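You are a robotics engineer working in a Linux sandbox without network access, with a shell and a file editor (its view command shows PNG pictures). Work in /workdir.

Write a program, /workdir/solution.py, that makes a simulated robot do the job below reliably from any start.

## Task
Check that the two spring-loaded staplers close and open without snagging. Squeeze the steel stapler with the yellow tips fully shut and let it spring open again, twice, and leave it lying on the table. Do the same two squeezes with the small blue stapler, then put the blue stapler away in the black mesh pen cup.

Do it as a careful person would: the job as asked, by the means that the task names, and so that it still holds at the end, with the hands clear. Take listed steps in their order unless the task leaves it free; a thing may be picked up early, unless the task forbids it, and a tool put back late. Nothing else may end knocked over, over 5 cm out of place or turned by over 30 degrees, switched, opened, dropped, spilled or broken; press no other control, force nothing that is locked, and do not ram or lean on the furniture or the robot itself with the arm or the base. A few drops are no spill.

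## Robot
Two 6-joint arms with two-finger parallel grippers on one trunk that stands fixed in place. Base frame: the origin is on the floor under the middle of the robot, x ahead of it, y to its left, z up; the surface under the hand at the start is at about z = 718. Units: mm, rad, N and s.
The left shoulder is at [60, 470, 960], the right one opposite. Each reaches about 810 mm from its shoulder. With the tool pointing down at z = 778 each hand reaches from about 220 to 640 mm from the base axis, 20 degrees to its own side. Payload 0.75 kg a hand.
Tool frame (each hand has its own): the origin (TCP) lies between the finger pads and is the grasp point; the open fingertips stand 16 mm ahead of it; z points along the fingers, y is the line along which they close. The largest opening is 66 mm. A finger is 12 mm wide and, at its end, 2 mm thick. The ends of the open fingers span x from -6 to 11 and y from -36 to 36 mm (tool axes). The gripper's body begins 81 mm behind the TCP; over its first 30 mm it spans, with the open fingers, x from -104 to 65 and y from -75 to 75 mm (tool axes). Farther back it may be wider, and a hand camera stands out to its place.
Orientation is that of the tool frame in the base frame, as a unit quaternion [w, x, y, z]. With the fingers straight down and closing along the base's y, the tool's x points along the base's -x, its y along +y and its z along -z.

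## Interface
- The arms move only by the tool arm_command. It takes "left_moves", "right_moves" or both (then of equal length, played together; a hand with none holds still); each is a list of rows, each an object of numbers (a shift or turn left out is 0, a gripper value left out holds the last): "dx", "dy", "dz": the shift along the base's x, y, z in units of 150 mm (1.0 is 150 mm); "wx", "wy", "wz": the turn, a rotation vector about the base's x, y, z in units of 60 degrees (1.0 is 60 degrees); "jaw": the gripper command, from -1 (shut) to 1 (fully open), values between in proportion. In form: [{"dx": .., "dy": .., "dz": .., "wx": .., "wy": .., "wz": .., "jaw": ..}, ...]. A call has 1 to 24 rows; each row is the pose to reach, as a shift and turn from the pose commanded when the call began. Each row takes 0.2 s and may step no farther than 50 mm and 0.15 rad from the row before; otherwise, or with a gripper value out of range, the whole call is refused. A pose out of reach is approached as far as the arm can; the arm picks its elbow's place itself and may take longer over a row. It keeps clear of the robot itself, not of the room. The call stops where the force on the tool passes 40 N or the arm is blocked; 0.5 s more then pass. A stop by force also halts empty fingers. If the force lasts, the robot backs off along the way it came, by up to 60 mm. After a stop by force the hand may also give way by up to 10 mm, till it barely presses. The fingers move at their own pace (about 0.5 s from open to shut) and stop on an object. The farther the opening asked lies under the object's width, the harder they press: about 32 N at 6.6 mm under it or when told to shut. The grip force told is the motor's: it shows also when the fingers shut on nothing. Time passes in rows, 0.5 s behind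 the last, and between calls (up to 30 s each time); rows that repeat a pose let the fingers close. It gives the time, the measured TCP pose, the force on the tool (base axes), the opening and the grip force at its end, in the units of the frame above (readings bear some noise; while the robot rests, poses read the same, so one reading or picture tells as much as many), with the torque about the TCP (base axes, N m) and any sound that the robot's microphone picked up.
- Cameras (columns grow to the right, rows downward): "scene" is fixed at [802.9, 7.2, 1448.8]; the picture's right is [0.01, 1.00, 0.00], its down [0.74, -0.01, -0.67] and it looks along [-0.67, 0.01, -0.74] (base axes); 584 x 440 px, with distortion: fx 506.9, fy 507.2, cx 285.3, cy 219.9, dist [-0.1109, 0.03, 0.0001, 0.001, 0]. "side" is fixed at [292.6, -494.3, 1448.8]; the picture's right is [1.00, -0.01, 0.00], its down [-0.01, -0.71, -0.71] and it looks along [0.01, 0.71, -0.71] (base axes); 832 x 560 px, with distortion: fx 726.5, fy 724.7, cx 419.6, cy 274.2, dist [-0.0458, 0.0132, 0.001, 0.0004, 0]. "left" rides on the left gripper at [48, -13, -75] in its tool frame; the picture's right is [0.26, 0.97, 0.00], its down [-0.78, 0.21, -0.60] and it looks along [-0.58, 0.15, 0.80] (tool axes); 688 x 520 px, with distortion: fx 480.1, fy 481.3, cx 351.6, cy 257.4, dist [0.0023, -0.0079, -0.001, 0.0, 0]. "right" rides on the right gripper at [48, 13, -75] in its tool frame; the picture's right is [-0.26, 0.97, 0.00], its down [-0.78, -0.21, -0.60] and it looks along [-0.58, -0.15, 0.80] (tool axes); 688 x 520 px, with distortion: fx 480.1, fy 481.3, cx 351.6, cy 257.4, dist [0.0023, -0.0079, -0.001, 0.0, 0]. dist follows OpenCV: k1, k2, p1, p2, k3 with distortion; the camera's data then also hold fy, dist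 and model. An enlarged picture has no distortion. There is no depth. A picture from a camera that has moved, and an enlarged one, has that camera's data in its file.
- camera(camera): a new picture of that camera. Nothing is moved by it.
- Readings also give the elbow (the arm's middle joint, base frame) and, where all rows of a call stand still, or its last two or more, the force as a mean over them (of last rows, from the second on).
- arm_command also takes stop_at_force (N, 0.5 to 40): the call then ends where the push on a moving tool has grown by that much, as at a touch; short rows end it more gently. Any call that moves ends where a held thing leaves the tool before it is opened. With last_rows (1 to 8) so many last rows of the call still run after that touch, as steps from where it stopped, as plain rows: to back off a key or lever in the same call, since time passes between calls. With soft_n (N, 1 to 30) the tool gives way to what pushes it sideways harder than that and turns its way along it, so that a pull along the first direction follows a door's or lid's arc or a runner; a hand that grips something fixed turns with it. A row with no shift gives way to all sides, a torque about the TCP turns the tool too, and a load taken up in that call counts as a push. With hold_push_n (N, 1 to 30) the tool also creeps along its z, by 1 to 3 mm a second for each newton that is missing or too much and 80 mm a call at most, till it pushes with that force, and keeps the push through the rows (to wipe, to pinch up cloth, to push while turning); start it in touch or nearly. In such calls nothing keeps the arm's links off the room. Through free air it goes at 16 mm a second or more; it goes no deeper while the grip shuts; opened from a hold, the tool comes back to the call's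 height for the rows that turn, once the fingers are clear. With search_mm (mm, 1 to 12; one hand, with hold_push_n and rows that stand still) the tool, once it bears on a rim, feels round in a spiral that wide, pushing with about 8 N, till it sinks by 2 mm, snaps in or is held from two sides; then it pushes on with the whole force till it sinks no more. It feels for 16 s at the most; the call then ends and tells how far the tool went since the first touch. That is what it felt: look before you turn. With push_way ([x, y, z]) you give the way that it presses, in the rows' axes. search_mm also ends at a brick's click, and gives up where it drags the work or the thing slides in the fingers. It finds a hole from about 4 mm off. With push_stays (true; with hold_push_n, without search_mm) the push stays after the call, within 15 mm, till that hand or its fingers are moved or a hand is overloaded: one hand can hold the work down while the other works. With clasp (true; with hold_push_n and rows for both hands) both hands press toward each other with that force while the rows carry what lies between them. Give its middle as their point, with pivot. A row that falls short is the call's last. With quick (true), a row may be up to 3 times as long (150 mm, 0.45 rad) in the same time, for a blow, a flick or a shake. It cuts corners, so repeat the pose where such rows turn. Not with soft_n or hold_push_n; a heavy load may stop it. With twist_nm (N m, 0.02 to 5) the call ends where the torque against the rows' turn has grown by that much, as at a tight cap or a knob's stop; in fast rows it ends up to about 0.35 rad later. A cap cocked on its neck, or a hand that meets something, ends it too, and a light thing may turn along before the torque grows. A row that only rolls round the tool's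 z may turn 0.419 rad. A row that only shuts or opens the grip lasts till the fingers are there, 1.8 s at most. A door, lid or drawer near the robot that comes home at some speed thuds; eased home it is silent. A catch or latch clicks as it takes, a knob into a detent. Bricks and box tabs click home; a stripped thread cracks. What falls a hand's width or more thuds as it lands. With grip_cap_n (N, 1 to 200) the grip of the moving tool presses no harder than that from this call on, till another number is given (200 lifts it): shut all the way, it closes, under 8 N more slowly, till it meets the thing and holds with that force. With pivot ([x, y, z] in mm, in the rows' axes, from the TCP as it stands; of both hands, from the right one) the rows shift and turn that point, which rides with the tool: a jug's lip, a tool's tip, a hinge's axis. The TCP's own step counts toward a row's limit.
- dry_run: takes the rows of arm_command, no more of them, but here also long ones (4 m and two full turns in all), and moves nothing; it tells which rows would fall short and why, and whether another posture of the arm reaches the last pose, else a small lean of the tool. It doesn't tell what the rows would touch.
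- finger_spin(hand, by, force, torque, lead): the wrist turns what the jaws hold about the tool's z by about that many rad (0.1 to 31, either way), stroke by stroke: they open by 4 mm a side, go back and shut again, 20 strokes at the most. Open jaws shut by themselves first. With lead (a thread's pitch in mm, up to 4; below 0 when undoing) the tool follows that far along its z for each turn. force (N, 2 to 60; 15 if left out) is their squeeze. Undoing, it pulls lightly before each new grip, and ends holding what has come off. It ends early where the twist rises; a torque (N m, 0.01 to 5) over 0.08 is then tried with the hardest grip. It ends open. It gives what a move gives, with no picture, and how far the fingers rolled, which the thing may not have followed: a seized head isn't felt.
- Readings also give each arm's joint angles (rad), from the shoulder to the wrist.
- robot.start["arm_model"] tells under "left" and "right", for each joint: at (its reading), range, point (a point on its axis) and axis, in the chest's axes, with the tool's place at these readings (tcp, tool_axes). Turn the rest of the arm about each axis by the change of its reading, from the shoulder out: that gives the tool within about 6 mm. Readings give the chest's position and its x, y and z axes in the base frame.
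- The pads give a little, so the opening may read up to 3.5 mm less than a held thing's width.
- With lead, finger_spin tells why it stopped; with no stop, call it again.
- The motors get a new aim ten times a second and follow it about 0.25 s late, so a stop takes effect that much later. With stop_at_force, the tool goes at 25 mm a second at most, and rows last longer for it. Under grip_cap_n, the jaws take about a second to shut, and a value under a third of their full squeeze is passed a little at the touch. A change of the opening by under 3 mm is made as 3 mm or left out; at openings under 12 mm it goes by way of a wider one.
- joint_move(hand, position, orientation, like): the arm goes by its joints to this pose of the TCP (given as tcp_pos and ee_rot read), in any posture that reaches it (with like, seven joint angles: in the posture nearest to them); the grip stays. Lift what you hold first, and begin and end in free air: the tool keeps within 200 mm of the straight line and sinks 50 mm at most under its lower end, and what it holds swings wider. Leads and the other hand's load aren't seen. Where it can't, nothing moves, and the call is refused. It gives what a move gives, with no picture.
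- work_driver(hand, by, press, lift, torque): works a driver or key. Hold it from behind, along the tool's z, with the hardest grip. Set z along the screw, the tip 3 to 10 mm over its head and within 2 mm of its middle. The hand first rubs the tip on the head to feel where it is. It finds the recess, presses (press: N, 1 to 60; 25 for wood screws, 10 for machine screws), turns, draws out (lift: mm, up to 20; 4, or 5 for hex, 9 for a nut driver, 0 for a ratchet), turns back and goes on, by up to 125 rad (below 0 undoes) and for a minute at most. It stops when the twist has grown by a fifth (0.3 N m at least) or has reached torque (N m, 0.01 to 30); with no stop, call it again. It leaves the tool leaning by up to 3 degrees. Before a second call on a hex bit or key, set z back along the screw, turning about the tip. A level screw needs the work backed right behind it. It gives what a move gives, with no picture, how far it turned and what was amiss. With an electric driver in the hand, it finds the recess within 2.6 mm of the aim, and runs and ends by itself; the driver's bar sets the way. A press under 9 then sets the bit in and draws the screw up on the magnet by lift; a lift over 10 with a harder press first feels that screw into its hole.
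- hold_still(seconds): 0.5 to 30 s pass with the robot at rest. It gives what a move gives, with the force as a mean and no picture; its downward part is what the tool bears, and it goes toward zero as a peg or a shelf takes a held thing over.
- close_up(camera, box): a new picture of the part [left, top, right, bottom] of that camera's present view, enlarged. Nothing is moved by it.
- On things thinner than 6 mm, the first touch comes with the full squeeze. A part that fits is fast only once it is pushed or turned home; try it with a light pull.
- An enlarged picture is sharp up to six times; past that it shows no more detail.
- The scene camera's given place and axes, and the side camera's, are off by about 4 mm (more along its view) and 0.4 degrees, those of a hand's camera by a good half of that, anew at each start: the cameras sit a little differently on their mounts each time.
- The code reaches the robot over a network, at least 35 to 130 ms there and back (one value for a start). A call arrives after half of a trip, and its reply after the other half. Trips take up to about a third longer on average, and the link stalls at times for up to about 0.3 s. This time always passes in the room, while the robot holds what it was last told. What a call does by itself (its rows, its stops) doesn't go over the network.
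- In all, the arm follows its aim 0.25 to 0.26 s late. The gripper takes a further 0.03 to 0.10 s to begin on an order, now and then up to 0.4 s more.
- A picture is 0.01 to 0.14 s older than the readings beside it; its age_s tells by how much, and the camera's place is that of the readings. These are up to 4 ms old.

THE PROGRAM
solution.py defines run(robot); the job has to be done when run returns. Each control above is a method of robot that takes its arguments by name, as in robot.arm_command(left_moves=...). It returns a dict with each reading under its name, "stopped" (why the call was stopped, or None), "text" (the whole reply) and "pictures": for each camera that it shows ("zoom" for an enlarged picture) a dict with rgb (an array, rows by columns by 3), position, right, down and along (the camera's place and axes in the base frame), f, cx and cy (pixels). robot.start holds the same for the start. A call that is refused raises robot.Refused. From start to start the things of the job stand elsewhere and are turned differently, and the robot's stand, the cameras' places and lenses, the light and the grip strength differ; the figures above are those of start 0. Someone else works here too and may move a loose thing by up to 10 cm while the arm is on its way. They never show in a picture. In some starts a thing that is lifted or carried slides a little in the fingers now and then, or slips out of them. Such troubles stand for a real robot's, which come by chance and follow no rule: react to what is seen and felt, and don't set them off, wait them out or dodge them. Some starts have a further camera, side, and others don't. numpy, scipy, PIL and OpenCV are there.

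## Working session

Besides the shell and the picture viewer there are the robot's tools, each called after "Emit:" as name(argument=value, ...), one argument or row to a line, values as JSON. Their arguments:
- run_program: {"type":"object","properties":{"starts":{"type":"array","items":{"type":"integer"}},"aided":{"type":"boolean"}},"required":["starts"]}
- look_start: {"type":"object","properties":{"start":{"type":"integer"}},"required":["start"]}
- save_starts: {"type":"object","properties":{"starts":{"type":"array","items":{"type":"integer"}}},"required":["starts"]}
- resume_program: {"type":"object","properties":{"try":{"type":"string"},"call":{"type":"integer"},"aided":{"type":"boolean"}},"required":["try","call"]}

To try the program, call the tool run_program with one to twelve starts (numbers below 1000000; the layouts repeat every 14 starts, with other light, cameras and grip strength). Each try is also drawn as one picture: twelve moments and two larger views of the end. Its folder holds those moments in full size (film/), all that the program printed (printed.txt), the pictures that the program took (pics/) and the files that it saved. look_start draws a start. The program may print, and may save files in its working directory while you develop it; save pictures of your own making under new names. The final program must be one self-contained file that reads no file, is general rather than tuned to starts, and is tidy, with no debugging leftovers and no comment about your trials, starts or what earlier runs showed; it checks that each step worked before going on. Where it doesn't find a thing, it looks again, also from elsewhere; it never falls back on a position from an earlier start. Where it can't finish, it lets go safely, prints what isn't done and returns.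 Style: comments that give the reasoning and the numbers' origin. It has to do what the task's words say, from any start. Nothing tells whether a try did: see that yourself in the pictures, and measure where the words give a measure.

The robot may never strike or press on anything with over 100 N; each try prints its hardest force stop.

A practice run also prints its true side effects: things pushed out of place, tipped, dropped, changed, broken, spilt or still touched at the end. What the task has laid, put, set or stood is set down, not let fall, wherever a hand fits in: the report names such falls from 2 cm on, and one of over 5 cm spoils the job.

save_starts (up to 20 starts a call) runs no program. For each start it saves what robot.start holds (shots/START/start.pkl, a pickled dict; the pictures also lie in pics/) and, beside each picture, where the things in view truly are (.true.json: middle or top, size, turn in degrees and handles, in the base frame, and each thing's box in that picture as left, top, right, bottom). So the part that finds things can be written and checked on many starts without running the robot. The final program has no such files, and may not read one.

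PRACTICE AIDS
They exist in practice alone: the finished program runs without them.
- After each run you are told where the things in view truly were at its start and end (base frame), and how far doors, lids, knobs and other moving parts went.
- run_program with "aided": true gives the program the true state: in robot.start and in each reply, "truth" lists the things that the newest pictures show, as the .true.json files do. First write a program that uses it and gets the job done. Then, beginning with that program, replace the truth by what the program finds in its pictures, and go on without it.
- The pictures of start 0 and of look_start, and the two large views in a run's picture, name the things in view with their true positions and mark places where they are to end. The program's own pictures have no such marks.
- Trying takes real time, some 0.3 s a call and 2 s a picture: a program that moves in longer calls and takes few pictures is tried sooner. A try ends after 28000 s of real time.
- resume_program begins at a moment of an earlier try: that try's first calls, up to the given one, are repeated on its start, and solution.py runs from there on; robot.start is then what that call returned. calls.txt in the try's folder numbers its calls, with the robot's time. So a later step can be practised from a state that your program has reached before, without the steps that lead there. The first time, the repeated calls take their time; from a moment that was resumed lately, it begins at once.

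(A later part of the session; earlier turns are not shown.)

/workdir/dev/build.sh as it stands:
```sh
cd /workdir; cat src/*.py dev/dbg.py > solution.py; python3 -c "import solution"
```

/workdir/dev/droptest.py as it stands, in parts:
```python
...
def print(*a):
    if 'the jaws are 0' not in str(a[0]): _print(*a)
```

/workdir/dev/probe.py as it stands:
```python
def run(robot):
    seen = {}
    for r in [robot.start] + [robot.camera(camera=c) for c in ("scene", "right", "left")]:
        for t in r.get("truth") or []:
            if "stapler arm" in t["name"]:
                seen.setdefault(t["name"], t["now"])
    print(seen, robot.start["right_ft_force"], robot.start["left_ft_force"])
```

Emit:
resume_program(
  try="031_start37",
  call=198,
  aided=true,
)

```text
start 37: the program ran to its end; ended at 300 s after 3 calls; force stops 1, the hardest at 40 N; side effects: teal stapler arm is still touched; picture: runs/033_start37/film.png
truly, at the start (base frame, mm): steel stapler arm middle [378.0, 100.0, 748.0], turned to -0.0 degrees (shut 0.0, open 13.0); small blue stapler arm middle [287.0, 91.0, 744.0], turned to -0.0 degrees (shut 0.0, open 13.0); small blue stapler middle [288.0, 91.0, 734.0], turned -34.0 degrees; black mesh pen cup middle [512.0, -82.0, 770.0], turned -17.0 degrees; steel stapler middle [378.0, 100.0, 734.0], turned -96.0 degrees; small purple bottle cap middle [445.0, -165.0, 794.0], turned -96.0 degrees; white fluted cup middle [495.0, 199.0, 762.0], turned -96.0 degrees; small purple bottle middle [445.0, -165.0, 761.0], turned -96.0 degrees; tiny off-white bottle cap middle [566.0, 113.0, 771.0], turned -96.0 degrees; tiny off-white bottle middle [566.0, 113.0, 750.0], turned -96.0 degrees
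truly, at the end (base frame, mm): steel stapler arm middle [384.0, 99.0, 748.0], turned to -0.0 degrees (shut 0.0, open 13.0); small blue stapler arm middle [284.0, -5.0, 739.0], turned to 13.0 degrees (shut 0.0, open 13.0); small blue stapler middle [284.0, -4.0, 734.0], turned -23.0 degrees; black mesh pen cup middle [512.0, -82.0, 770.0], turned -17.0 degrees; steel stapler middle [384.0, 99.0, 734.0], turned -96.0 degrees; small purple bottle middle [445.0, -165.0, 761.0], turned -96.0 degrees; small purple bottle cap middle [445.0, -165.0, 794.0], turned -96.0 degrees; white fluted cup middle [495.0, 199.0, 762.0], turned -96.0 degrees; tiny off-white bottle cap middle [566.0, 113.0, 771.0], turned -96.0 degrees; tiny off-white bottle middle [566.0, 113.0, 750.0], turned -96.0 degrees; kettle base middle [496.0, -384.0, 738.0], turned -96.0 degrees; small pink-lidded box lid middle [710.0, -176.0, 768.0], turned -124.0 degrees; small pink-lidded box middle [710.0, -176.0, 746.0], turned -124.0 degrees
truly, parts that move: steel stapler arm turns from 0 (shut) to 13 (open) degrees: -0 at the start, -0 to -0 on the way, -0 at the end; small blue stapler arm turns from 0 (shut) to 13 (open) degrees: -0 at the start, -0 to 13 on the way, 13 at the end
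{'steel stapler arm': -0.0, 'small blue stapler arm': 13.0} [4.3, 6.7, 30.8] [12.8, -5.5, 3.2]
```

```bash
cd /workdir && cp dev/final_v1.py solution.py && wc solution.py
```

```text
 1549  9382 72936 solution.py
```

Emit:
run_program(
  starts=[42,43,20358,77101,131072,250007,314159,402020,555551,618033,777779,901234],
)

```text
start 42: the program ran to its end; ended at 291 s after 199 calls; force stops 0; side effects: none; picture: runs/034_start42/film.png
truly, at the start (base frame, mm): steel stapler arm middle [370.0, 119.0, 743.0], turned to -0.0 degrees (shut 0.0, open 13.0); small blue stapler arm middle [346.0, -30.0, 739.0], turned to -0.0 degrees (shut 0.0, open 13.0); small blue stapler middle [346.0, -30.0, 728.0], turned -55.0 degrees; black mesh pen cup middle [460.0, -48.0, 766.0], turned -163.0 degrees; small purple bottle cap middle [451.0, -183.0, 784.0], turned -85.0 degrees; small purple bottle middle [451.0, -183.0, 753.0], turned -85.0 degrees; steel stapler middle [371.0, 120.0, 728.0], turned -84.0 degrees; tiny off-white bottle cap middle [515.0, 114.0, 763.0], turned -85.0 degrees; white fluted cup middle [466.0, 240.0, 755.0], turned -85.0 degrees; tiny off-white bottle middle [515.0, 114.0, 742.0], turned -85.0 degrees
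truly, at the end (base frame, mm): steel stapler arm middle [370.0, 120.0, 743.0], turned to -0.0 degrees (shut 0.0, open 13.0); small blue stapler arm middle [460.0, -34.0, 752.0], turned to -0.0 degrees (shut 0.0, open 13.0); small blue stapler middle [463.0, -44.0, 752.0], turned -72.0 degrees; black mesh pen cup middle [462.0, -48.0, 766.0], turned -162.0 degrees; small purple bottle cap middle [451.0, -183.0, 784.0], turned -85.0 degrees; white fluted cup middle [466.0, 240.0, 755.0], turned -85.0 degrees; small purple bottle middle [451.0, -183.0, 753.0], turned -85.0 degrees; steel stapler middle [370.0, 120.0, 728.0], turned -84.0 degrees; tiny off-white bottle cap middle [515.0, 114.0, 763.0], turned -85.0 degrees; kettle base middle [581.0, -332.0, 732.0], turned -85.0 degrees; teaspoon middle [505.0, -509.0, 725.0], turned -79.0 degrees; tiny off-white bottle middle [515.0, 114.0, 742.0], turned -85.0 degrees
truly, parts that move: steel stapler arm turns from 0 (shut) to 13 (open) degrees: -0 at the start, -0 to 13 on the way, -0 at the end; small blue stapler arm turns from 0 (shut) to 13 (open) degrees: -0 at the start, -0 to 13 on the way, -0 at the end; kettle lid turns from 0 (shut) to 85 (open) degrees: -0 at the start, -0 to -0 on the way, -0 at the end; kettle switch turns from 0 (shut) to 12 (open) degrees: -0 at the start, -0 to -0 on the way, -0 at the end
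The steel stapler shut and sprang open twice without snagging.
Done: squeezing the steel stapler twice.
The blue stapler shut and sprang open twice without snagging.
Done: squeezing the blue stapler twice.
Done: putting the blue stapler in the pen cup.

start 43: the program ran to its end; ended at 365 s after 235 calls; force stops 0; side effects: none; picture: runs/034_start43/film.png
truly, at the start (base frame, mm): steel stapler arm middle [431.0, 138.0, 736.0], turned to -0.0 degrees (shut 0.0, open 13.0); small blue stapler arm middle [533.0, -109.0, 732.0], turned to -0.0 degrees (shut 0.0, open 13.0); small blue stapler middle [533.0, -109.0, 722.0], turned -146.0 degrees; black mesh pen cup middle [629.0, -66.0, 758.0], turned 15.0 degrees; steel stapler middle [431.0, 139.0, 722.0], turned -85.0 degrees; white fluted cup middle [526.0, 261.0, 750.0], turned -85.0 degrees; small purple bottle cap middle [644.0, -151.0, 775.0], turned -85.0 degrees; small purple bottle middle [644.0, -151.0, 745.0], turned -85.0 degrees; kettle base middle [640.0, -312.0, 726.0], turned -85.0 degrees; tiny off-white bottle cap middle [709.0, 145.0, 754.0], turned -85.0 degrees
truly, at the end (base frame, mm): steel stapler arm middle [433.0, 136.0, 736.0], turned to -0.0 degrees (shut 0.0, open 13.0); small blue stapler arm middle [622.0, -68.0, 726.0], turned to -0.0 degrees (shut 0.0, open 13.0); small blue stapler middle [629.0, -60.0, 726.0], turned 134.0 degrees; black mesh pen cup middle [627.0, -65.0, 758.0], turned 16.0 degrees; white fluted cup middle [526.0, 261.0, 750.0], turned -85.0 degrees; steel stapler middle [433.0, 136.0, 722.0], turned -86.0 degrees; teaspoon middle [562.0, -489.0, 719.0], turned -79.0 degrees; kettle base middle [640.0, -312.0, 726.0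], turned -85.0 degrees; small purple bottle cap middle [644.0, -151.0, 775.0], turned -85.0 degrees; small purple bottle middle [644.0, -151.0, 745.0], turned -85.0 degrees
truly, parts that move: steel stapler arm turns from 0 (shut) to 13 (open) degrees: -0 at the start, -0 to 13 on the way, -0 at the end; small blue stapler arm turns from 0 (shut) to 13 (open) degrees: -0 at the start, -0 to 13 on the way, -0 at the end; kettle lid turns from 0 (shut) to 85 (open) degrees: -0 at the start, -0 to -0 on the way, -0 at the end
The steel stapler shut and sprang open twice without snagging.
Done: squeezing the steel stapler twice.
Trouble: the blue stapler is not where it was seen before.
The blue stapler shut and sprang open twice without snagging.
Done: squeezing the blue stapler twice.
Done: putting the blue stapler in the pen cup.

start 20358: the program ran to its end; ended at 297 s after 202 calls; force stops 0; side effects: none; picture: runs/034_start20358/film.png
truly, at the start (base frame, mm): steel stapler arm middle [442.0, 63.0, 742.0], turned to -0.0 degrees (shut 0.0, open 13.0); small blue stapler arm middle [352.0, -209.0, 738.0], turned to -0.0 degrees (shut 0.0, open 13.0); small blue stapler middle [353.0, -209.0, 727.0], turned 26.0 degrees; black mesh pen cup middle [501.0, -122.0, 767.0], turned 100.0 degrees; steel stapler middle [442.0, 63.0, 727.0], turned -97.0 degrees; small purple bottle cap middle [415.0, -242.0, 779.0], turned -97.0 degrees; tiny off-white bottle cap middle [540.0, 35.0, 758.0], turned -97.0 degrees; tiny off-white bottle middle [540.0, 35.0, 739.0], turned -97.0 degrees; small purple bottle middle [415.0, -242.0, 749.0], turned -97.0 degrees; white fluted cup middle [560.0, 164.0, 753.0], turned -97.0 degrees;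 table cutlery drawer middle [441.0, 188.0, 616.0], slid to -0.0 (shut 0.0, open 280.0); kettle base middle [555.0, -420.0, 729.0], turned -97.0 degrees
truly, at the end (base frame, mm): steel stapler arm middle [447.0, 57.0, 742.0], turned to -0.0 degrees (shut 0.0, open 13.0); small blue stapler arm middle [503.0, -121.0, 759.0], turned to -0.0 degrees (shut 0.0, open 13.0); small blue stapler middle [511.0, -118.0, 752.0], turned -160.0 degrees; black mesh pen cup middle [503.0, -121.0, 767.0], turned 101.0 degrees; small purple bottle cap middle [415.0, -242.0, 779.0], turned -97.0 degrees; small purple bottle middle [415.0, -242.0, 749.0], turned -97.0 degrees; kettle base middle [555.0, -420.0, 729.0], turned -97.0 degrees; white fluted cup middle [560.0, 164.0, 753.0], turned -97.0 degrees; teaspoon middle [443.0, -577.0, 723.0], turned -91.0 degrees; steel stapler middle [448.0, 57.0, 727.0], turned -95.0 degrees; table cutlery drawer middle [441.0, 188.0, 616.0], slid to -0.0 (shut 0.0, open 280.0); tiny off-white bottle cap middle [540.0, 35.0, 758.0], turned -97.0 degrees; tiny off-white bottle middle [540.0, 35.0, 739.0], turned -97.0 degrees
truly, parts that move: steel stapler arm turns from 0 (shut) to 13 (open) degrees: -0 at the start, -0 to 13 on the way, -0 at the end; small blue stapler arm turns from 0 (shut) to 13 (open) degrees: -0 at the start, -0 to 13 on the way, -0 at the end; table cutlery drawer slides from 0 (shut) to 280 (open) mm: -0 at the start, -0 to -0 on the way, -0 at the end; kettle lid turns from 0 (shut) to 85 (open) degrees: -0 at the start, -0 to -0 on the way, -0 at the end; kettle switch turns from 0 (shut) to 12 (open) degrees: -0 at the start, -0 to -0 on the way, -0 at the end
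The steel stapler shut and sprang open twice without snagging.
Done: squeezing the steel stapler twice.
The blue stapler shut and sprang open twice without snagging.
Done: squeezing the blue stapler twice.
Done: putting the blue stapler in the pen cup.

start 77101: the program ran to its end; ended at 474 s after 292 calls; force stops 0; side effects: none; picture: runs/034_start77101/film.png
truly, at the start (base frame, mm): steel stapler arm middle [371.0, 118.0, 749.0], turned to -0.0 degrees (shut 0.0, open 13.0); small blue stapler arm middle [330.0, -47.0, 745.0], turned to -0.0 degrees (shut 0.0, open 13.0); small blue stapler middle [330.0, -47.0, 734.0], turned 61.0 degrees; black mesh pen cup middle [546.0, -45.0, 772.0], turned -64.0 degrees; white fluted cup middle [488.0, 221.0, 761.0], turned -96.0 degrees; steel stapler middle [372.0, 118.0, 734.0], turned -96.0 degrees; tiny off-white bottle cap middle [656.0, 72.0, 769.0], turned -96.0 degrees; small purple bottle cap middle [536.0, -207.0, 791.0], turned -96.0 degrees; tiny off-white bottle middle [656.0, 72.0, 748.0], turned -96.0 degrees; small purple bottle middle [536.0, -207.0, 759.0], turned -96.0 degrees
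truly, at the end (base frame, mm): steel stapler arm middle [372.0, 117.0, 749.0], turned to -0.0 degrees (shut 0.0, open 13.0); small blue stapler arm middle [549.0, -38.0, 749.0], turned to -0.0 degrees (shut 0.0, open 13.0); small blue stapler middle [549.0, -38.0, 738.0], turned 49.0 degrees; black mesh pen cup middle [549.0, -43.0, 772.0], turned -65.0 degrees; white fluted cup middle [488.0, 221.0, 761.0], turned -96.0 degrees; kettle base middle [491.0, -363.0, 737.0], turned -96.0 degrees; small purple bottle cap middle [536.0, -207.0, 791.0], turned -96.0 degrees; small purple bottle middle [536.0, -207.0, 759.0], turned -96.0 degrees; teaspoon middle [381.0, -522.0, 730.0], turned -90.0 degrees; steel stapler middle [373.0, 117.0, 734.0], turned -96.0 degrees; sponge middle [419.0, -652.0, 740.0]; lid middle [570.0, -658.0, 877.0], turned -111.0 degrees
truly, parts that move: steel stapler arm turns from 0 (shut) to 13 (open) degrees: -0 at the start, -0 to 13 on the way, -0 at the end; small blue stapler arm turns from 0 (shut) to 13 (open) degrees: -0 at the start, -0 to 13 on the way, -0 at the end; kettle lid turns from 0 (shut) to 85 (open) degrees: -0 at the start, -0 to -0 on the way, -0 at the end; kettle switch turns from 0 (shut) to 12 (open) degrees: -0 at the start, -0 to -0 on the way, -0 at the end
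The steel stapler shut and sprang open twice without snagging.
Done: squeezing the steel stapler twice.
Trouble: the blue stapler is not where it was seen before.
Trouble: the right arm fell short.
Trouble: the right arm fell short.
The blue stapler shut and sprang open twice without snagging.
Done: squeezing the blue stapler twice.
Done: putting the blue stapler in the pen cup.

start 131072: the program ran to its end; ended at 280 s after 187 calls; force stops 0; side effects: none; picture: runs/034_start131072/film.png
truly, at the start (base frame, mm): steel stapler arm middle [478.0, 141.0, 747.0], turned to -0.0 degrees (shut 0.0, open 13.0); small blue stapler arm middle [306.0, -53.0, 743.0], turned to -0.0 degrees (shut 0.0, open 13.0); small blue stapler middle [306.0, -53.0, 732.0], turned 157.0 degrees; black mesh pen cup middle [570.0, 25.0, 770.0], turned -74.0 degrees; small purple bottle cap middle [402.0, -160.0, 791.0], turned -94.0 degrees; small purple bottle middle [402.0, -160.0, 759.0], turned -94.0 degrees; tiny off-white bottle cap middle [513.0, 123.0, 768.0], turned -94.0 degrees; steel stapler middle [478.0, 141.0, 732.0], turned -94.0 degrees; tiny off-white bottle middle [513.0, 123.0, 747.0], turned -94.0 degrees
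truly, at the end (base frame, mm): steel stapler arm middle [477.0, 143.0, 747.0], turned to -0.0 degrees (shut 0.0, open 13.0); small blue stapler arm middle [568.0, 22.0, 736.0], turned to -0.0 degrees (shut 0.0, open 13.0); small blue stapler middle [579.0, 23.0, 736.0], turned -83.0 degrees; black mesh pen cup middle [573.0, 25.0, 770.0], turned -74.0 degrees; small purple bottle cap middle [402.0, -160.0, 791.0], turned -94.0 degrees; small purple bottle middle [402.0, -160.0, 759.0], turned -94.0 degrees; tiny off-white bottle cap middle [513.0, 123.0, 768.0], turned -94.0 degrees; steel stapler middle [478.0, 143.0, 732.0], turned -94.0 degrees; white fluted cup middle [592.0, 247.0, 759.0], turned -94.0 degrees; tiny off-white bottle middle [513.0, 123.0, 747.0], turned -94.0 degrees; teaspoon middle [509.0, -499.0, 729.0], turned -88.0 degrees; kettle base middle [614.0, -336.0, 736.0], turned -94.0 degrees
truly, parts that move: steel stapler arm turns from 0 (shut) to 13 (open) degrees: -0 at the start, -0 to 13 on the way, -0 at the end; small blue stapler arm turns from 0 (shut) to 13 (open) degrees: -0 at the start, -0 to 13 on the way, -0 at the end; table cutlery drawer slides from 0 (shut) to 280 (open) mm: 0 at the start, 0 to 0 on the way, 0 at the end; table stationery drawer slides from 0 (shut) to 280 (open) mm: 0 at the start, 0 to 0 on the way, 0 at the end
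The steel stapler shut and sprang open twice without snagging.
Done: squeezing the steel stapler twice.
The blue stapler shut and sprang open twice without snagging.
Done: squeezing the blue stapler twice.
Done: putting the blue stapler in the pen cup.

start 250007: the program ran to its end; ended at 364 s after 248 calls; force stops 0; side effects: none; picture: runs/034_start250007/film.png
truly, at the start (base frame, mm): steel stapler arm middle [378.0, 100.0, 748.0], turned to -0.0 degrees (shut 0.0, open 13.0); small blue stapler arm middle [287.0, 91.0, 744.0], turned to -0.0 degrees (shut 0.0, open 13.0); small blue stapler middle [288.0, 91.0, 734.0], turned -34.0 degrees; black mesh pen cup middle [512.0, -82.0, 770.0], turned -17.0 degrees; small purple bottle cap middle [445.0, -165.0, 794.0], turned -96.0 degrees; small purple bottle middle [445.0, -165.0, 761.0], turned -96.0 degrees; steel stapler middle [378.0, 100.0, 734.0], turned -96.0 degrees; white fluted cup middle [495.0, 199.0, 762.0], turned -96.0 degrees; tiny off-white bottle cap middle [566.0, 113.0, 771.0], turned -96.0 degrees
truly, at the end (base frame, mm): steel stapler arm middle [383.0, 96.0, 748.0], turned to -0.0 degrees (shut 0.0, open 13.0); small blue stapler arm middle [500.0, -86.0, 756.0], turned to -0.0 degrees (shut 0.0, open 13.0); small blue stapler middle [507.0, -94.0, 756.0], turned -48.0 degrees; black mesh pen cup middle [512.0, -85.0, 770.0], turned -17.0 degrees; small purple bottle cap middle [445.0, -165.0, 794.0], turned -96.0 degrees; small purple bottle middle [445.0, -165.0, 761.0], turned -96.0 degrees; kettle base middle [496.0, -384.0, 738.0], turned -96.0 degrees; white fluted cup middle [495.0, 199.0, 762.0], turned -96.0 degrees; teaspoon middle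 [387.0, -543.0, 732.0], turned -90.0 degrees; steel stapler middle [383.0, 96.0, 734.0], turned -96.0 degrees; tiny off-white bottle cap middle [566.0, 113.0, 771.0], turned -96.0 degrees; tiny off-white bottle middle [566.0, 113.0, 750.0], turned -96.0 degrees; sponge middle [425.0, -673.0, 741.0]; lid middle [575.0, -679.0, 878.0], turned -111.0 degrees
truly, parts that move: steel stapler arm turns from 0 (shut) to 13 (open) degrees: -0 at the start, -0 to 13 on the way, -0 at the end; small blue stapler arm turns from 0 (shut) to 13 (open) degrees: -0 at the start, -0 to 13 on the way, -0 at the end; kettle lid turns from 0 (shut) to 85 (open) degrees: -0 at the start, -0 to -0 on the way, -0 at the end
The steel stapler shut and sprang open twice without snagging.
Done: squeezing the steel stapler twice.
Trouble: the blue stapler is not where it was seen before.
The blue stapler shut and sprang open twice without snagging.
Done: squeezing the blue stapler twice.
Done: putting the blue stapler in the pen cup.

start 314159: the program ran to its end; ended at 377 s after 242 calls; force stops 0; side effects: none; picture: runs/034_start314159/film.png
truly, at the start (base frame, mm): steel stapler arm middle [401.0, 154.0, 738.0], turned to -0.0 degrees (shut 0.0, open 13.0); small blue stapler arm middle [486.0, 36.0, 735.0], turned to -0.0 degrees (shut 0.0, open 13.0); small blue stapler middle [486.0, 36.0, 724.0], turned 34.0 degrees; black mesh pen cup middle [641.0, -53.0, 762.0], turned 66.0 degrees; steel stapler middle [401.0, 154.0, 724.0], turned -90.0 degrees; white fluted cup middle [506.0, 268.0, 751.0], turned -90.0 degrees; small purple bottle cap middle [549.0, -152.0, 775.0], turned -90.0 degrees; small purple bottle middle [549.0, -152.0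, 746.0], turned -90.0 degrees; tiny off-white bottle cap middle [639.0, 138.0, 755.0], turned -90.0 degrees; tiny off-white bottle middle [639.0, 138.0, 736.0], turned -90.0 degrees
truly, at the end (base frame, mm): steel stapler arm middle [409.0, 149.0, 738.0], turned to -0.0 degrees (shut 0.0, open 13.0); small blue stapler arm middle [647.0, -64.0, 747.0], turned to -0.0 degrees (shut 0.0, open 13.0); small blue stapler middle [654.0, -73.0, 748.0], turned -48.0 degrees; black mesh pen cup middle [647.0, -55.0, 762.0], turned 64.0 degrees; white fluted cup middle [506.0, 268.0, 751.0], turned -90.0 degrees; steel stapler middle [409.0, 149.0, 724.0], turned -90.0 degrees; small purple bottle cap middle [549.0, -152.0, 775.0], turned -90.0 degrees; teaspoon middle [479.0, -482.0, 720.0], turned -84.0 degrees; kettle base middle [571.0, -312.0, 727.0], turned -90.0 degrees; small purple bottle middle [549.0, -152.0, 746.0], turned -90.0 degrees; sponge middle [532.0, -607.0, 730.0]; tiny off-white bottle cap middle [639.0, 138.0, 755.0], turned -90.0 degrees
truly, parts that move: steel stapler arm turns from 0 (shut) to 13 (open) degrees: -0 at the start, -0 to 13 on the way, -0 at the end; small blue stapler arm turns from 0 (shut) to 13 (open) degrees: -0 at the start, -0 to 13 on the way, -0 at the end; kettle lid turns from 0 (shut) to 85 (open) degrees: -0 at the start, -0 to -0 on the way, -0 at the end
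The steel stapler shut and sprang open twice without snagging.
Done: squeezing the steel stapler twice.
Trouble: the blue stapler is not where it was seen before.
The blue stapler shut and sprang open twice without snagging.
Done: squeezing the blue stapler twice.
Done: putting the blue stapler in the pen cup.

start 402020: the program ran to its end; ended at 283 s after 193 calls; force stops 0; side effects: none; picture: runs/034_start402020/film.png
truly, at the start (base frame, mm): steel stapler arm middle [380.0, 121.0, 754.0], turned to -0.0 degrees (shut 0.0, open 13.0); small blue stapler arm middle [540.0, -132.0, 750.0], turned to -0.0 degrees (shut 0.0, open 13.0); small blue stapler middle [540.0, -132.0, 739.0], turned 47.0 degrees; black mesh pen cup middle [576.0, 10.0, 778.0], turned 67.0 degrees; steel stapler middle [380.0, 121.0, 739.0], turned -87.0 degrees; white fluted cup middle [475.0, 243.0, 766.0], turned -85.0 degrees; small purple bottle cap middle [604.0, -167.0, 797.0], turned -85.0 degrees
truly, at the end (base frame, mm): steel stapler arm middle [384.0, 116.0, 754.0], turned to -0.0 degrees (shut 0.0, open 13.0); small blue stapler arm middle [566.0, 8.0, 763.0], turned to -0.0 degrees (shut 0.0, open 13.0); small blue stapler middle [573.0, 16.0, 763.0], turned 46.0 degrees; black mesh pen cup middle [576.0, 12.0, 778.0], turned 66.0 degrees; white fluted cup middle [475.0, 243.0, 766.0], turned -85.0 degrees; steel stapler middle [384.0, 116.0, 739.0], turned -86.0 degrees; kettle base middle [594.0, -329.0, 742.0], turned -85.0 degrees; small purple bottle cap middle [604.0, -167.0, 797.0], turned -85.0 degrees; teaspoon middle [518.0, -506.0, 735.0], turned -79.0 degrees; small purple bottle middle [604.0, -167.0, 764.0], turned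 -85.0 degrees
truly, parts that move: steel stapler arm turns from 0 (shut) to 13 (open) degrees: -0 at the start, -0 to 13 on the way, -0 at the end; small blue stapler arm turns from 0 (shut) to 13 (open) degrees: -0 at the start, -0 to 13 on the way, -0 at the end; kettle lid turns from 0 (shut) to 85 (open) degrees: -0 at the start, -0 to -0 on the way, -0 at the end; kettle switch turns from 0 (shut) to 12 (open) degrees: -0 at the start, -0 to -0 on the way, -0 at the end
The steel stapler shut and sprang open twice without snagging.
Done: squeezing the steel stapler twice.
The blue stapler shut and sprang open twice without snagging.
Done: squeezing the blue stapler twice.
Done: putting the blue stapler in the pen cup.

start 555551: the program ran to its end; ended at 293 s after 206 calls; force stops 0; side effects: none; picture: runs/034_start555551/film.png
truly, at the start (base frame, mm): steel stapler arm middle [371.0, 118.0, 749.0], turned to -0.0 degrees (shut 0.0, open 13.0); small blue stapler arm middle [330.0, -47.0, 745.0], turned to -0.0 degrees (shut 0.0, open 13.0); small blue stapler middle [330.0, -47.0, 734.0], turned 61.0 degrees; black mesh pen cup middle [546.0, -45.0, 772.0], turned -64.0 degrees; small purple bottle cap middle [536.0, -207.0, 791.0], turned -96.0 degrees; small purple bottle middle [536.0, -207.0, 759.0], turned -96.0 degrees; kettle base middle [491.0, -363.0, 737.0], turned -96.0 degrees; steel stapler middle [372.0, 118.0, 734.0], turned -96.0 degrees; white fluted cup middle [488.0, 221.0, 761.0], turned -96.0 degrees; small pink-lidded box lid middle [704.0, -154.0, 764.0], turned -124.0 degrees; small pink-lidded box middle [704.0, -154.0, 744.0], turned -124.0 degrees; teaspoon middle [381.0, -522.0, 730.0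], turned -90.0 degrees
truly, at the end (base frame, mm): steel stapler arm middle [373.0, 116.0, 749.0], turned to -0.0 degrees (shut 0.0, open 13.0); small blue stapler arm middle [535.0, -47.0, 757.0], turned to -0.0 degrees (shut 0.0, open 13.0); small blue stapler middle [539.0, -37.0, 758.0], turned 70.0 degrees; black mesh pen cup middle [545.0, -43.0, 772.0], turned -64.0 degrees; white fluted cup middle [488.0, 221.0, 761.0], turned -96.0 degrees; kettle base middle [491.0, -363.0, 737.0], turned -96.0 degrees; small purple bottle cap middle [536.0, -207.0, 791.0], turned -96.0 degrees; small purple bottle middle [536.0, -207.0, 759.0], turned -96.0 degrees; teaspoon middle [381.0, -522.0, 730.0], turned -90.0 degrees; steel stapler middle [373.0, 116.0, 734.0], turned -96.0 degrees; lid middle [570.0, -658.0, 877.0], turned -111.0 degrees; sponge middle [419.0, -652.0, 740.0]
truly, parts that move: steel stapler arm turns from 0 (shut) to 13 (open) degrees: -0 at the start, -0 to 13 on the way, -0 at the end; small blue stapler arm turns from 0 (shut) to 13 (open) degrees: -0 at the start, -0 to 13 on the way, -0 at the end; kettle lid turns from 0 (shut) to 85 (open) degrees: -0 at the start, -0 to -0 on the way, -0 at the end
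The steel stapler shut and sprang open twice without snagging.
Done: squeezing the steel stapler twice.
The blue stapler shut and sprang open twice without snagging.
Done: squeezing the blue stapler twice.
Done: putting the blue stapler in the pen cup.

start 618033: the program ran to its end; ended at 369 s after 243 calls; force stops 0; side effects: none; picture: runs/034_start618033/film.png
truly, at the start (base frame, mm): steel stapler arm middle [371.0, 118.0, 749.0], turned to -0.0 degrees (shut 0.0, open 13.0); small blue stapler arm middle [330.0, -47.0, 745.0], turned to -0.0 degrees (shut 0.0, open 13.0); small blue stapler middle [330.0, -47.0, 734.0], turned 61.0 degrees; black mesh pen cup middle [546.0, -45.0, 772.0], turned -64.0 degrees; steel stapler middle [372.0, 118.0, 734.0], turned -96.0 degrees; small purple bottle cap middle [536.0, -207.0, 791.0], turned -96.0 degrees; white fluted cup middle [488.0, 221.0, 761.0], turned -96.0 degrees; small purple bottle middle [536.0, -207.0, 759.0], turned -96.0 degrees; kettle base middle [491.0, -363.0, 737.0], turned -96.0 degrees; tiny off-white bottle cap middle [656.0, 72.0, 769.0], turned -96.0 degrees; tiny off-white bottle middle [656.0, 72.0, 748.0], turned -96.0 degrees
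truly, at the end (base frame, mm): steel stapler arm middle [378.0, 113.0, 749.0], turned to -0.0 degrees (shut 0.0, open 13.0); small blue stapler arm middle [543.0, -54.0, 757.0], turned to -0.0 degrees (shut 0.0, open 13.0); small blue stapler middle [548.0, -44.0, 758.0], turned 64.0 degrees; black mesh pen cup middle [546.0, -45.0, 772.0], turned -64.0 degrees; white fluted cup middle [488.0, 221.0, 761.0], turned -96.0 degrees; kettle base middle [491.0, -363.0, 737.0], turned -96.0 degrees; small purple bottle cap middle [536.0, -207.0, 791.0], turned -96.0 degrees; small purple bottle middle [536.0, -207.0, 759.0], turned -96.0 degrees; teaspoon middle [381.0, -522.0, 730.0], turned -90.0 degrees; steel stapler middle [378.0, 113.0, 734.0], turned -95.0 degrees; lid middle [570.0, -658.0, 877.0], turned -111.0 degrees; sponge middle [419.0, -652.0, 740.0]
truly, parts that move: steel stapler arm turns from 0 (shut) to 13 (open) degrees: -0 at the start, -0 to 13 on the way, -0 at the end; small blue stapler arm turns from 0 (shut) to 13 (open) degrees: -0 at the start, -0 to 13 on the way, -0 at the end; kettle lid turns from 0 (shut) to 85 (open) degrees: -0 at the start, -0 to -0 on the way, -0 at the end; kettle switch turns from 0 (shut) to 12 (open) degrees: -0 at the start, -0 to -0 on the way, -0 at the end
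The steel stapler shut and sprang open twice without snagging.
Done: squeezing the steel stapler twice.
The blue stapler shut and sprang open twice without snagging.
Done: squeezing the blue stapler twice.
Trouble: stopped in row 6 (right hand): the held thing left the tool; the commanded pose is now the measured one.
Done: putting the blue stapler in the pen cup.

start 777779: the program ran to its end; ended at 289 s after 203 calls; force stops 0; side effects: none; picture: runs/034_start777779/film.png
truly, at the start (base frame, mm): steel stapler arm middle [378.0, 100.0, 748.0], turned to -0.0 degrees (shut 0.0, open 13.0); small blue stapler arm middle [287.0, 91.0, 744.0], turned to -0.0 degrees (shut 0.0, open 13.0); small blue stapler middle [288.0, 91.0, 734.0], turned -34.0 degrees; black mesh pen cup middle [512.0, -82.0, 770.0], turned -17.0 degrees; small purple bottle cap middle [445.0, -165.0, 794.0], turned -96.0 degrees; small purple bottle middle [445.0, -165.0, 761.0], turned -96.0 degrees; steel stapler middle [378.0, 100.0, 734.0], turned -96.0 degrees; white fluted cup middle [495.0, 199.0, 762.0], turned -96.0 degrees; tiny off-white bottle cap middle [566.0, 113.0, 771.0], turned -96.0 degrees; tiny off-white bottle middle [566.0, 113.0, 750.0], turned -96.0 degrees
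truly, at the end (base frame, mm): steel stapler arm middle [377.0, 103.0, 748.0], turned to -0.0 degrees (shut 0.0, open 13.0); small blue stapler arm middle [517.0, -85.0, 748.0], turned to -0.0 degrees (shut 0.0, open 13.0); small blue stapler middle [518.0, -86.0, 738.0], turned -44.0 degrees; black mesh pen cup middle [515.0, -84.0, 770.0], turned -18.0 degrees; small purple bottle cap middle [445.0, -165.0, 794.0], turned -96.0 degrees; small purple bottle middle [445.0, -165.0, 761.0], turned -96.0 degrees; white fluted cup middle [495.0, 199.0, 762.0], turned -96.0 degrees; kettle base middle [496.0, -384.0, 738.0], turned -96.0 degrees; steel stapler middle [377.0, 103.0, 734.0], turned -95.0 degrees; teaspoon middle [387.0, -543.0, 732.0], turned -90.0 degrees; tiny off-white bottle cap middle [566.0, 113.0, 771.0], turned -96.0 degrees; tiny off-white bottle middle [566.0, 113.0, 750.0], turned -96.0 degrees; lid middle [575.0, -679.0, 878.0], turned -111.0 degrees
truly, parts that move: steel stapler arm turns from 0 (shut) to 13 (open) degrees: -0 at the start, -0 to 13 on the way, -0 at the end; small blue stapler arm turns from 0 (shut) to 13 (open) degrees: -0 at the start, -0 to 13 on the way, -0 at the end
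The steel stapler shut and sprang open twice without snagging.
Done: squeezing the steel stapler twice.
The blue stapler shut and sprang open twice without snagging.
Done: squeezing the blue stapler twice.
Done: putting the blue stapler in the pen cup.

start 901234: the program ran to its end; ended at 280 s after 195 calls; force stops 0; side effects: none; picture: runs/034_start901234/film.png
truly, at the start (base frame, mm): steel stapler arm middle [384.0, 113.0, 742.0], turned to -0.0 degrees (shut 0.0, open 13.0); small blue stapler arm middle [307.0, 20.0, 738.0], turned to -0.0 degrees (shut 0.0, open 13.0); small blue stapler middle [308.0, 20.0, 728.0], turned -65.0 degrees; black mesh pen cup middle [549.0, -5.0, 764.0], turned -85.0 degrees; white fluted cup middle [486.0, 227.0, 755.0], turned -88.0 degrees; small purple bottle cap middle [486.0, -145.0, 788.0], turned -88.0 degrees; steel stapler middle [384.0, 113.0, 728.0], turned -88.0 degrees; tiny off-white bottle cap middle [568.0, 147.0, 765.0], turned -88.0 degrees; small purple bottle middle [486.0, -145.0, 755.0], turned -88.0 degrees; tiny off-white bottle middle [568.0, 147.0, 743.0], turned -88.0 degrees
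truly, at the end (base frame, mm): steel stapler arm middle [382.0, 114.0, 742.0], turned to -0.0 degrees (shut 0.0, open 13.0); small blue stapler arm middle [554.0, -19.0, 750.0], turned to -0.0 degrees (shut 0.0, open 13.0); small blue stapler middle [564.0, -20.0, 750.0], turned -7.0 degrees; black mesh pen cup middle [550.0, -8.0, 764.0], turned -87.0 degrees; white fluted cup middle [486.0, 227.0, 755.0], turned -88.0 degrees; small purple bottle cap middle [486.0, -145.0, 788.0], turned -88.0 degrees; steel stapler middle [382.0, 114.0, 728.0], turned -88.0 degrees; small purple bottle middle [486.0, -145.0, 755.0], turned -88.0 degrees; kettle base middle [567.0, -351.0, 732.0], turned -88.0 degrees; tiny off-white bottle cap middle [568.0, 147.0, 765.0], turned -88.0 degrees; teaspoon middle [480.0, -524.0, 726.0], turned -82.0 degrees; tiny off-white bottle middle [568.0, 147.0, 743.0], turned -88.0 degrees
truly, parts that move: steel stapler arm turns from 0 (shut) to 13 (open) degrees: -0 at the start, -0 to 13 on the way, -0 at the end; small blue stapler arm turns from 0 (shut) to 13 (open) degrees: -0 at the start, -0 to 13 on the way, -0 at the end; kettle lid turns from 0 (shut) to 85 (open) degrees: -0 at the start, -0 to -0 on the way, -0 at the end; kettle switch turns from 0 (shut) to 12 (open) degrees: -0 at the start, -0 to -0 on the way, -0 at the end
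The steel stapler shut and sprang open twice without snagging.
Done: squeezing the steel stapler twice.
The blue stapler shut and sprang open twice without snagging.
Done: squeezing the blue stapler twice.
Done: putting the blue stapler in the pen cup.
```

```bash
cd /workdir/runs/034_start77101 && awk '$1>80 && $1<250{printf "%s:%d%s ", $1,$2,substr($4,1,1)} END{print ""}' calls.txt; cd /workdir; sh dev/build.sh; cat dev/show.sh
```

```text
81:121a 82:122a 83:125a 84:128a 85:129a 86:129c 87:131a 88:136a 89:141a 90:143a 91:143c 92:145a 93:147a 94:148a 95:150a 96:150c 97:152a 98:156a 99:158a 100:161a 101:161c 102:165a 103:165c 104:170a 105:171a 106:171c 107:176a 108:176c 109:179a 110:179c 111:183a 112:183c 113:187a 114:187c 115:192a 116:193a 117:193c 118:198a 119:198c 120:202a 121:202c 122:202c 123:202c 124:209a 125:209c 126:210a 127:213a 128:214a 129:216a 130:216c 131:217a 132:218a 133:219a 134:220a 135:221a 136:222a 137:223a 138:223a 139:224a 140:225a 141:226a 142:227a 143:228a 144:229a 145:229a 146:230a 147:231a 148:232a 149:233a 150:234a 151:235j 152:237a 153:240a 154:244a 155:244c 156:247a 157:247c 158:252a 159:254a 160:254c 161:259a 162:259c 163:262a 164:262c 165:266a 166:266c 167:270a 168:270c 169:275a 170:276a 171:276c 172:281a 173:281c 174:285a 175:285c 176:285c 177:285c 178:292a 179:292c 180:294a 181:296a 182:297a 183:299a 184:299c 185:300a 186:301a 187:302a 188:303a 189:304a 190:305a 191:305a 192:306a 193:307a 194:308a 195:309a 196:309a 197:310a 198:311a 199:312a 200:313a 201:314a 202:314a 203:315a 204:316a 205:317j 206:319a 207:323a 208:326a 209:326c 210:330a 211:330c 212:335a 213:336a 214:336c 215:341a 216:341c 217:345a 218:345c 219:348a 220:349c 221:352a 222:352c 223:357a 224:359a 225:359c 226:363a 227:364c 228:367a 229:367c 230:368c 231:368c 232:374a 233:374c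 234:376a 235:379a 236:380a 237:381a 238:381c 239:383a 240:389a 241:389c 242:393a 243:395a 244:395c 245:398a 246:399a 247:400a 248:402a 249:403a 
for d in "$@"; do echo "== $d"; grep -v '   follow \|   push \|heard: thud.\] ' $d/log.txt | cut -c1-170; done
```

View /workdir/runs/034_start77101/film.png

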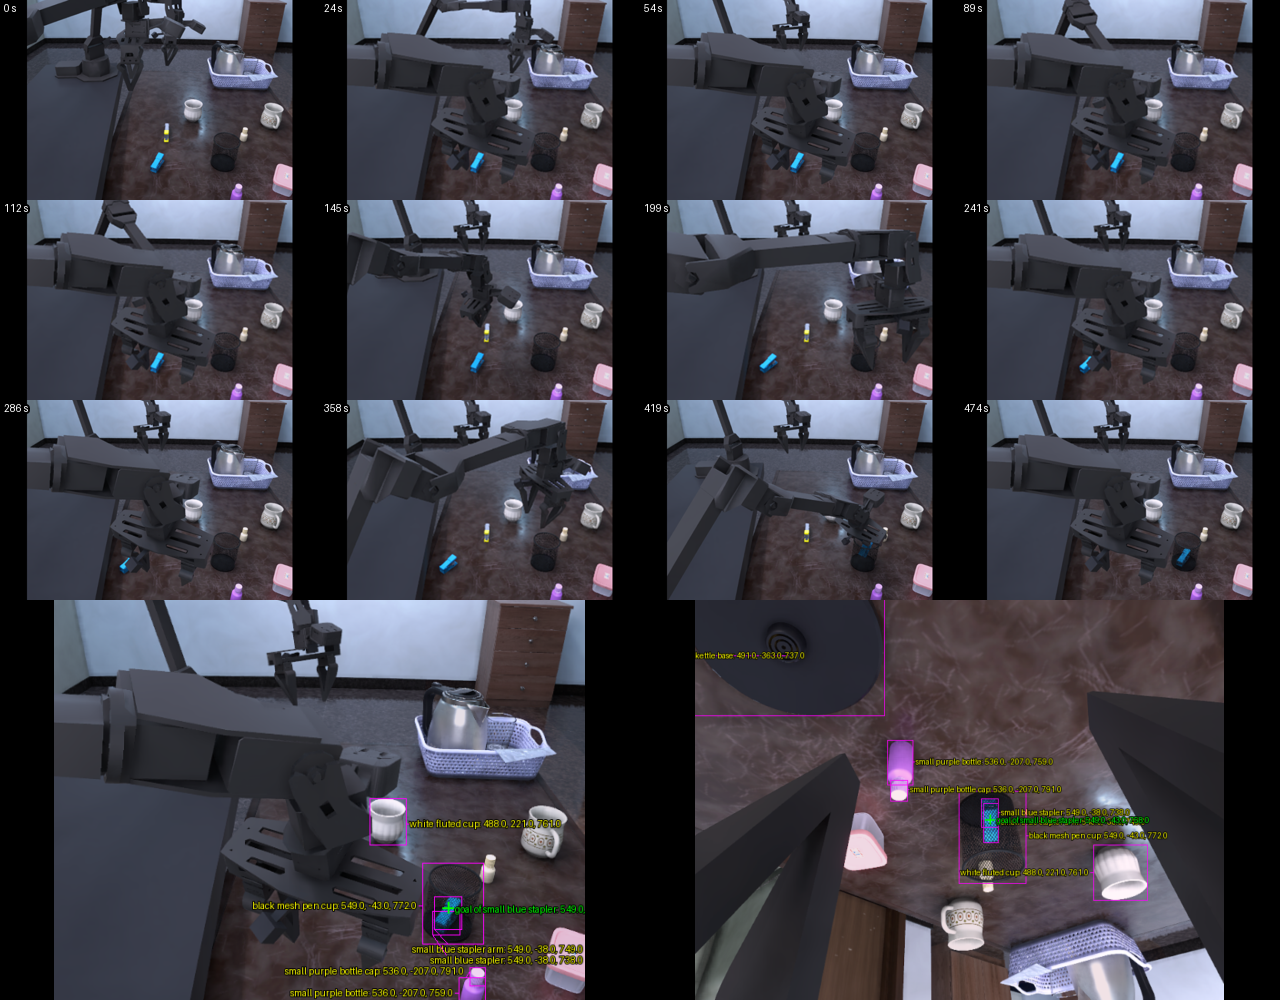

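Emit:
run_program(
  starts=[77101],
  aided=true,
)

```text
start 77101: the program ran to its end; ended at 303 s after 206 calls; force stops 0; side effects: none; picture: runs/035_start77101/film.png
truly, at the start (base frame, mm): steel stapler arm middle [371.0, 118.0, 749.0], turned to -0.0 degrees (shut 0.0, open 13.0); small blue stapler arm middle [330.0, -47.0, 745.0], turned to -0.0 degrees (shut 0.0, open 13.0); small blue stapler middle [330.0, -47.0, 734.0], turned 61.0 degrees; black mesh pen cup middle [546.0, -45.0, 772.0], turned -64.0 degrees; white fluted cup middle [488.0, 221.0, 761.0], turned -96.0 degrees; steel stapler middle [372.0, 118.0, 734.0], turned -96.0 degrees; tiny off-white bottle cap middle [656.0, 72.0, 769.0], turned -96.0 degrees; small purple bottle cap middle [536.0, -207.0, 791.0], turned -96.0 degrees; tiny off-white bottle middle [656.0, 72.0, 748.0], turned -96.0 degrees; small purple bottle middle [536.0, -207.0, 759.0], turned -96.0 degrees
truly, at the end (base frame, mm): steel stapler arm middle [374.0, 114.0, 749.0], turned to -0.0 degrees (shut 0.0, open 13.0); small blue stapler arm middle [545.0, -52.0, 757.0], turned to -0.0 degrees (shut 0.0, open 13.0); small blue stapler middle [552.0, -43.0, 758.0], turned 53.0 degrees; black mesh pen cup middle [548.0, -44.0, 772.0], turned -64.0 degrees; white fluted cup middle [488.0, 221.0, 761.0], turned -96.0 degrees; kettle base middle [491.0, -363.0, 737.0], turned -96.0 degrees; small purple bottle cap middle [536.0, -207.0, 791.0], turned -96.0 degrees; small purple bottle middle [536.0, -207.0, 759.0], turned -96.0 degrees; teaspoon middle [381.0, -522.0, 730.0], turned -90.0 degrees; steel stapler middle [374.0, 114.0, 734.0], turned -95.0 degrees; sponge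 middle [419.0, -652.0, 740.0]; lid middle [570.0, -658.0, 877.0], turned -111.0 degrees
truly, parts that move: steel stapler arm turns from 0 (shut) to 13 (open) degrees: -0 at the start, -0 to 13 on the way, -0 at the end; small blue stapler arm turns from 0 (shut) to 13 (open) degrees: -0 at the start, -0 to 13 on the way, -0 at the end; kettle lid turns from 0 (shut) to 85 (open) degrees: -0 at the start, -0 to -0 on the way, -0 at the end; kettle switch turns from 0 (shut) to 12 (open) degrees: -0 at the start, -0 to -0 on the way, -0 at the end
The steel stapler shut and sprang open twice without snagging.
Done: squeezing the steel stapler twice.
The blue stapler shut and sprang open twice without snagging.
Done: squeezing the blue stapler twice.
Done: putting the blue stapler in the pen cup.
```

```bash
cd /workdir && cat > solution.py <<'EOF'
def run(robot):
    print(robot.start["text"])
    seen = {}
    for r in [robot.start] + [robot.camera(camera=c) for c in ("scene", "right")]:
        for t in r.get("truth") or []:
            if "stapler arm" in t["name"]:
                seen.setdefault(t["name"], t["now"])
    print(seen)
    for d in (5, 10, 15, 20, 25, 30, 35, 40, 50, 60):
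        print(d, robot.dry_run(right_moves=[{"dz": -d / 150}])["text"][:330])
EOF
```

```text
(no output)
```

Emit:
resume_program(
  try="034_start77101",
  call=150,
  aided=true,
)

```text
start 77101: the program ran to its end; ended at 236 s after 12 calls; force stops 0; side effects: teal stapler arm is still touched; picture: runs/036_start77101/film.png
truly, at the start (base frame, mm): steel stapler arm middle [371.0, 118.0, 749.0], turned to -0.0 degrees (shut 0.0, open 13.0); small blue stapler arm middle [330.0, -47.0, 745.0], turned to -0.0 degrees (shut 0.0, open 13.0); small blue stapler middle [330.0, -47.0, 734.0], turned 61.0 degrees; black mesh pen cup middle [546.0, -45.0, 772.0], turned -64.0 degrees; white fluted cup middle [488.0, 221.0, 761.0], turned -96.0 degrees; steel stapler middle [372.0, 118.0, 734.0], turned -96.0 degrees; tiny off-white bottle cap middle [656.0, 72.0, 769.0], turned -96.0 degrees; small purple bottle cap middle [536.0, -207.0, 791.0], turned -96.0 degrees; tiny off-white bottle middle [656.0, 72.0, 748.0], turned -96.0 degrees; small purple bottle middle [536.0, -207.0, 759.0], turned -96.0 degrees
truly, at the end (base frame, mm): steel stapler arm middle [372.0, 117.0, 749.0], turned to -0.0 degrees (shut 0.0, open 13.0); small blue stapler arm middle [237.0, -48.0, 739.0], turned to 13.0 degrees (shut 0.0, open 13.0); small blue stapler middle [237.0, -49.0, 734.0], turned 46.0 degrees; black mesh pen cup middle [546.0, -45.0, 772.0], turned -64.0 degrees; steel stapler middle [373.0, 117.0, 734.0], turned -96.0 degrees; white fluted cup middle [488.0, 221.0, 761.0], turned -96.0 degrees; small purple bottle middle [536.0, -207.0, 759.0], turned -96.0 degrees; small purple bottle cap middle [536.0, -207.0, 791.0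], turned -96.0 degrees; kettle base middle [491.0, -363.0, 737.0], turned -96.0 degrees; tiny off-white bottle cap middle [656.0, 72.0, 769.0], turned -96.0 degrees; tiny off-white bottle middle [656.0, 72.0, 748.0], turned -96.0 degrees
truly, parts that move: steel stapler arm turns from 0 (shut) to 13 (open) degrees: -0 at the start, -0 to 13 on the way, -0 at the end; small blue stapler arm turns from 0 (shut) to 13 (open) degrees: -0 at the start, -0 to 13 on the way, 13 at the end; kettle lid turns from 0 (shut) to 85 (open) degrees: -0 at the start, -0 to -0 on the way, -0 at the end; kettle switch turns from 0 (shut) to 12 (open) degrees: -0 at the start, -0 to -0 on the way, -0 at the end
-0.0001], [-0.0002, 0.0001, 1.0]]
{'steel stapler arm': -0.0, 'small blue stapler arm': 13.0}
5 right hand would fall short: row 1 (row 1: the arm would meet the robot's body; short by 5.0 mm and 0.0 rad; no clear posture reaches the last pose from here; it does with the tool turned by [-0.105, 0.244, 0.0] rad about the base axes)
10 right hand would fall short: row 1 (row 1: the arm would meet the robot's body; short by 10.0 mm and 0.0 rad; no clear posture reaches the last pose from here; it does with the tool turned by [-0.105, 0.244, 0.0] rad about the base axes)
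15 right hand would fall short: row 1 (row 1: the arm would meet the robot's body; short by 15.0 mm and 0.0 rad; no clear posture reaches the last pose from here; it does with the tool turned by [0.105, 0.244, 0.0] rad about the base axes)
20 right hand would fall short: row 1 (row 1: the arm would meet the robot's body; short by 20.0 mm and 0.0 rad; no clear posture reaches the last pose from here; it does with the tool turned by [0.105, 0.244, 0.0] rad about the base axes)
25 right hand would fall short: row 1 (row 1: the arm would meet the robot's body; short by 25.0 mm and 0.0 rad; no clear posture reaches the last pose from here; it does with the tool turned by [-0.209, 0.489, 0.0] rad about the base axes)
30 right hand would fall short: row 1 (row 1: the arm would meet the robot's body; short by 30.0 mm and 0.0 rad; no clear posture reaches the last pose from here; it does with the tool turned by [-0.209, 0.489, 0.0] rad about the base axes)
35 right hand would fall short: row 1 (row 1: the arm would meet the robot's body; short by 34.0 mm and 0.0 rad; no clear posture reaches the last pose from here; it does with the tool turned by [-0.209, 0.489, 0.0] rad about the base axes)
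40 right hand would fall short: row 1 (row 1: the arm would meet the robot's body; short by 39.0 mm and 0.0 rad; no clear posture reaches the last pose from here; it does with the tool turned by [-0.209, 0.489, 0.0] rad about the base axes)
50 right hand would fall short: row 1 (row 1: the arm would meet the robot's body; short by 49.0 mm and 0.0 rad; no clear posture reaches the last pose from here; it does with the tool turned by [-0.209, 0.489, 0.0] rad about the base axes)
60 right hand would fall short: row 1 (row 1: the arm would meet the robot's body; short by 60.0 mm and 0.0 rad; no clear posture reaches the last pose from here; it does with the tool turned by [-0.209, 0.489, 0.0] rad about the base axes)
```

```bash
cd /workdir && cp dev/probe.py solution.py
```

```text
(no output)
```

Emit:
resume_program(
  try="034_start77101",
  call=204,
  aided=true,
)

```text
start 77101: the program ran to its end; ended at 317 s after 3 calls; force stops 0; side effects: teal stapler arm is still touched; picture: runs/037_start77101/film.png
truly, at the start (base frame, mm): steel stapler arm middle [371.0, 118.0, 749.0], turned to -0.0 degrees (shut 0.0, open 13.0); small blue stapler arm middle [330.0, -47.0, 745.0], turned to -0.0 degrees (shut 0.0, open 13.0); small blue stapler middle [330.0, -47.0, 734.0], turned 61.0 degrees; black mesh pen cup middle [546.0, -45.0, 772.0], turned -64.0 degrees; white fluted cup middle [488.0, 221.0, 761.0], turned -96.0 degrees; steel stapler middle [372.0, 118.0, 734.0], turned -96.0 degrees; tiny off-white bottle cap middle [656.0, 72.0, 769.0], turned -96.0 degrees; small purple bottle cap middle [536.0, -207.0, 791.0], turned -96.0 degrees; tiny off-white bottle middle [656.0, 72.0, 748.0], turned -96.0 degrees; small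 purple bottle middle [536.0, -207.0, 759.0], turned -96.0 degrees
truly, at the end (base frame, mm): steel stapler arm middle [372.0, 117.0, 749.0], turned to -0.0 degrees (shut 0.0, open 13.0); small blue stapler arm middle [237.0, -50.0, 739.0], turned to 13.0 degrees (shut 0.0, open 13.0); small blue stapler middle [236.0, -50.0, 734.0], turned 46.0 degrees; black mesh pen cup middle [546.0, -45.0, 772.0], turned -64.0 degrees; steel stapler middle [373.0, 117.0, 734.0], turned -96.0 degrees; white fluted cup middle [488.0, 221.0, 761.0], turned -96.0 degrees; small purple bottle middle [536.0, -207.0, 759.0], turned -96.0 degrees; small purple bottle cap middle [536.0, -207.0, 791.0], turned -96.0 degrees; kettle base middle [491.0, -363.0, 737.0], turned -96.0 degrees; tiny off-white bottle cap middle [656.0, 72.0, 769.0], turned -96.0 degrees; tiny off-white bottle middle [656.0, 72.0, 748.0], turned -96.0 degrees
truly, parts that move: steel stapler arm turns from 0 (shut) to 13 (open) degrees: -0 at the start, -0 to -0 on the way, -0 at the end; small blue stapler arm turns from 0 (shut) to 13 (open) degrees: -0 at the start, -0 to 13 on the way, 13 at the end; kettle lid turns from 0 (shut) to 85 (open) degrees: -0 at the start, -0 to -0 on the way, -0 at the end
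{'steel stapler arm': -0.0, 'small blue stapler arm': 13.0} [1.3, 2.8, 26.0] [11.4, -6.2, 3.0]
```

```bash
cd /workdir && cp dev/final_v1.py solution.py
```

```text
(no output)
```

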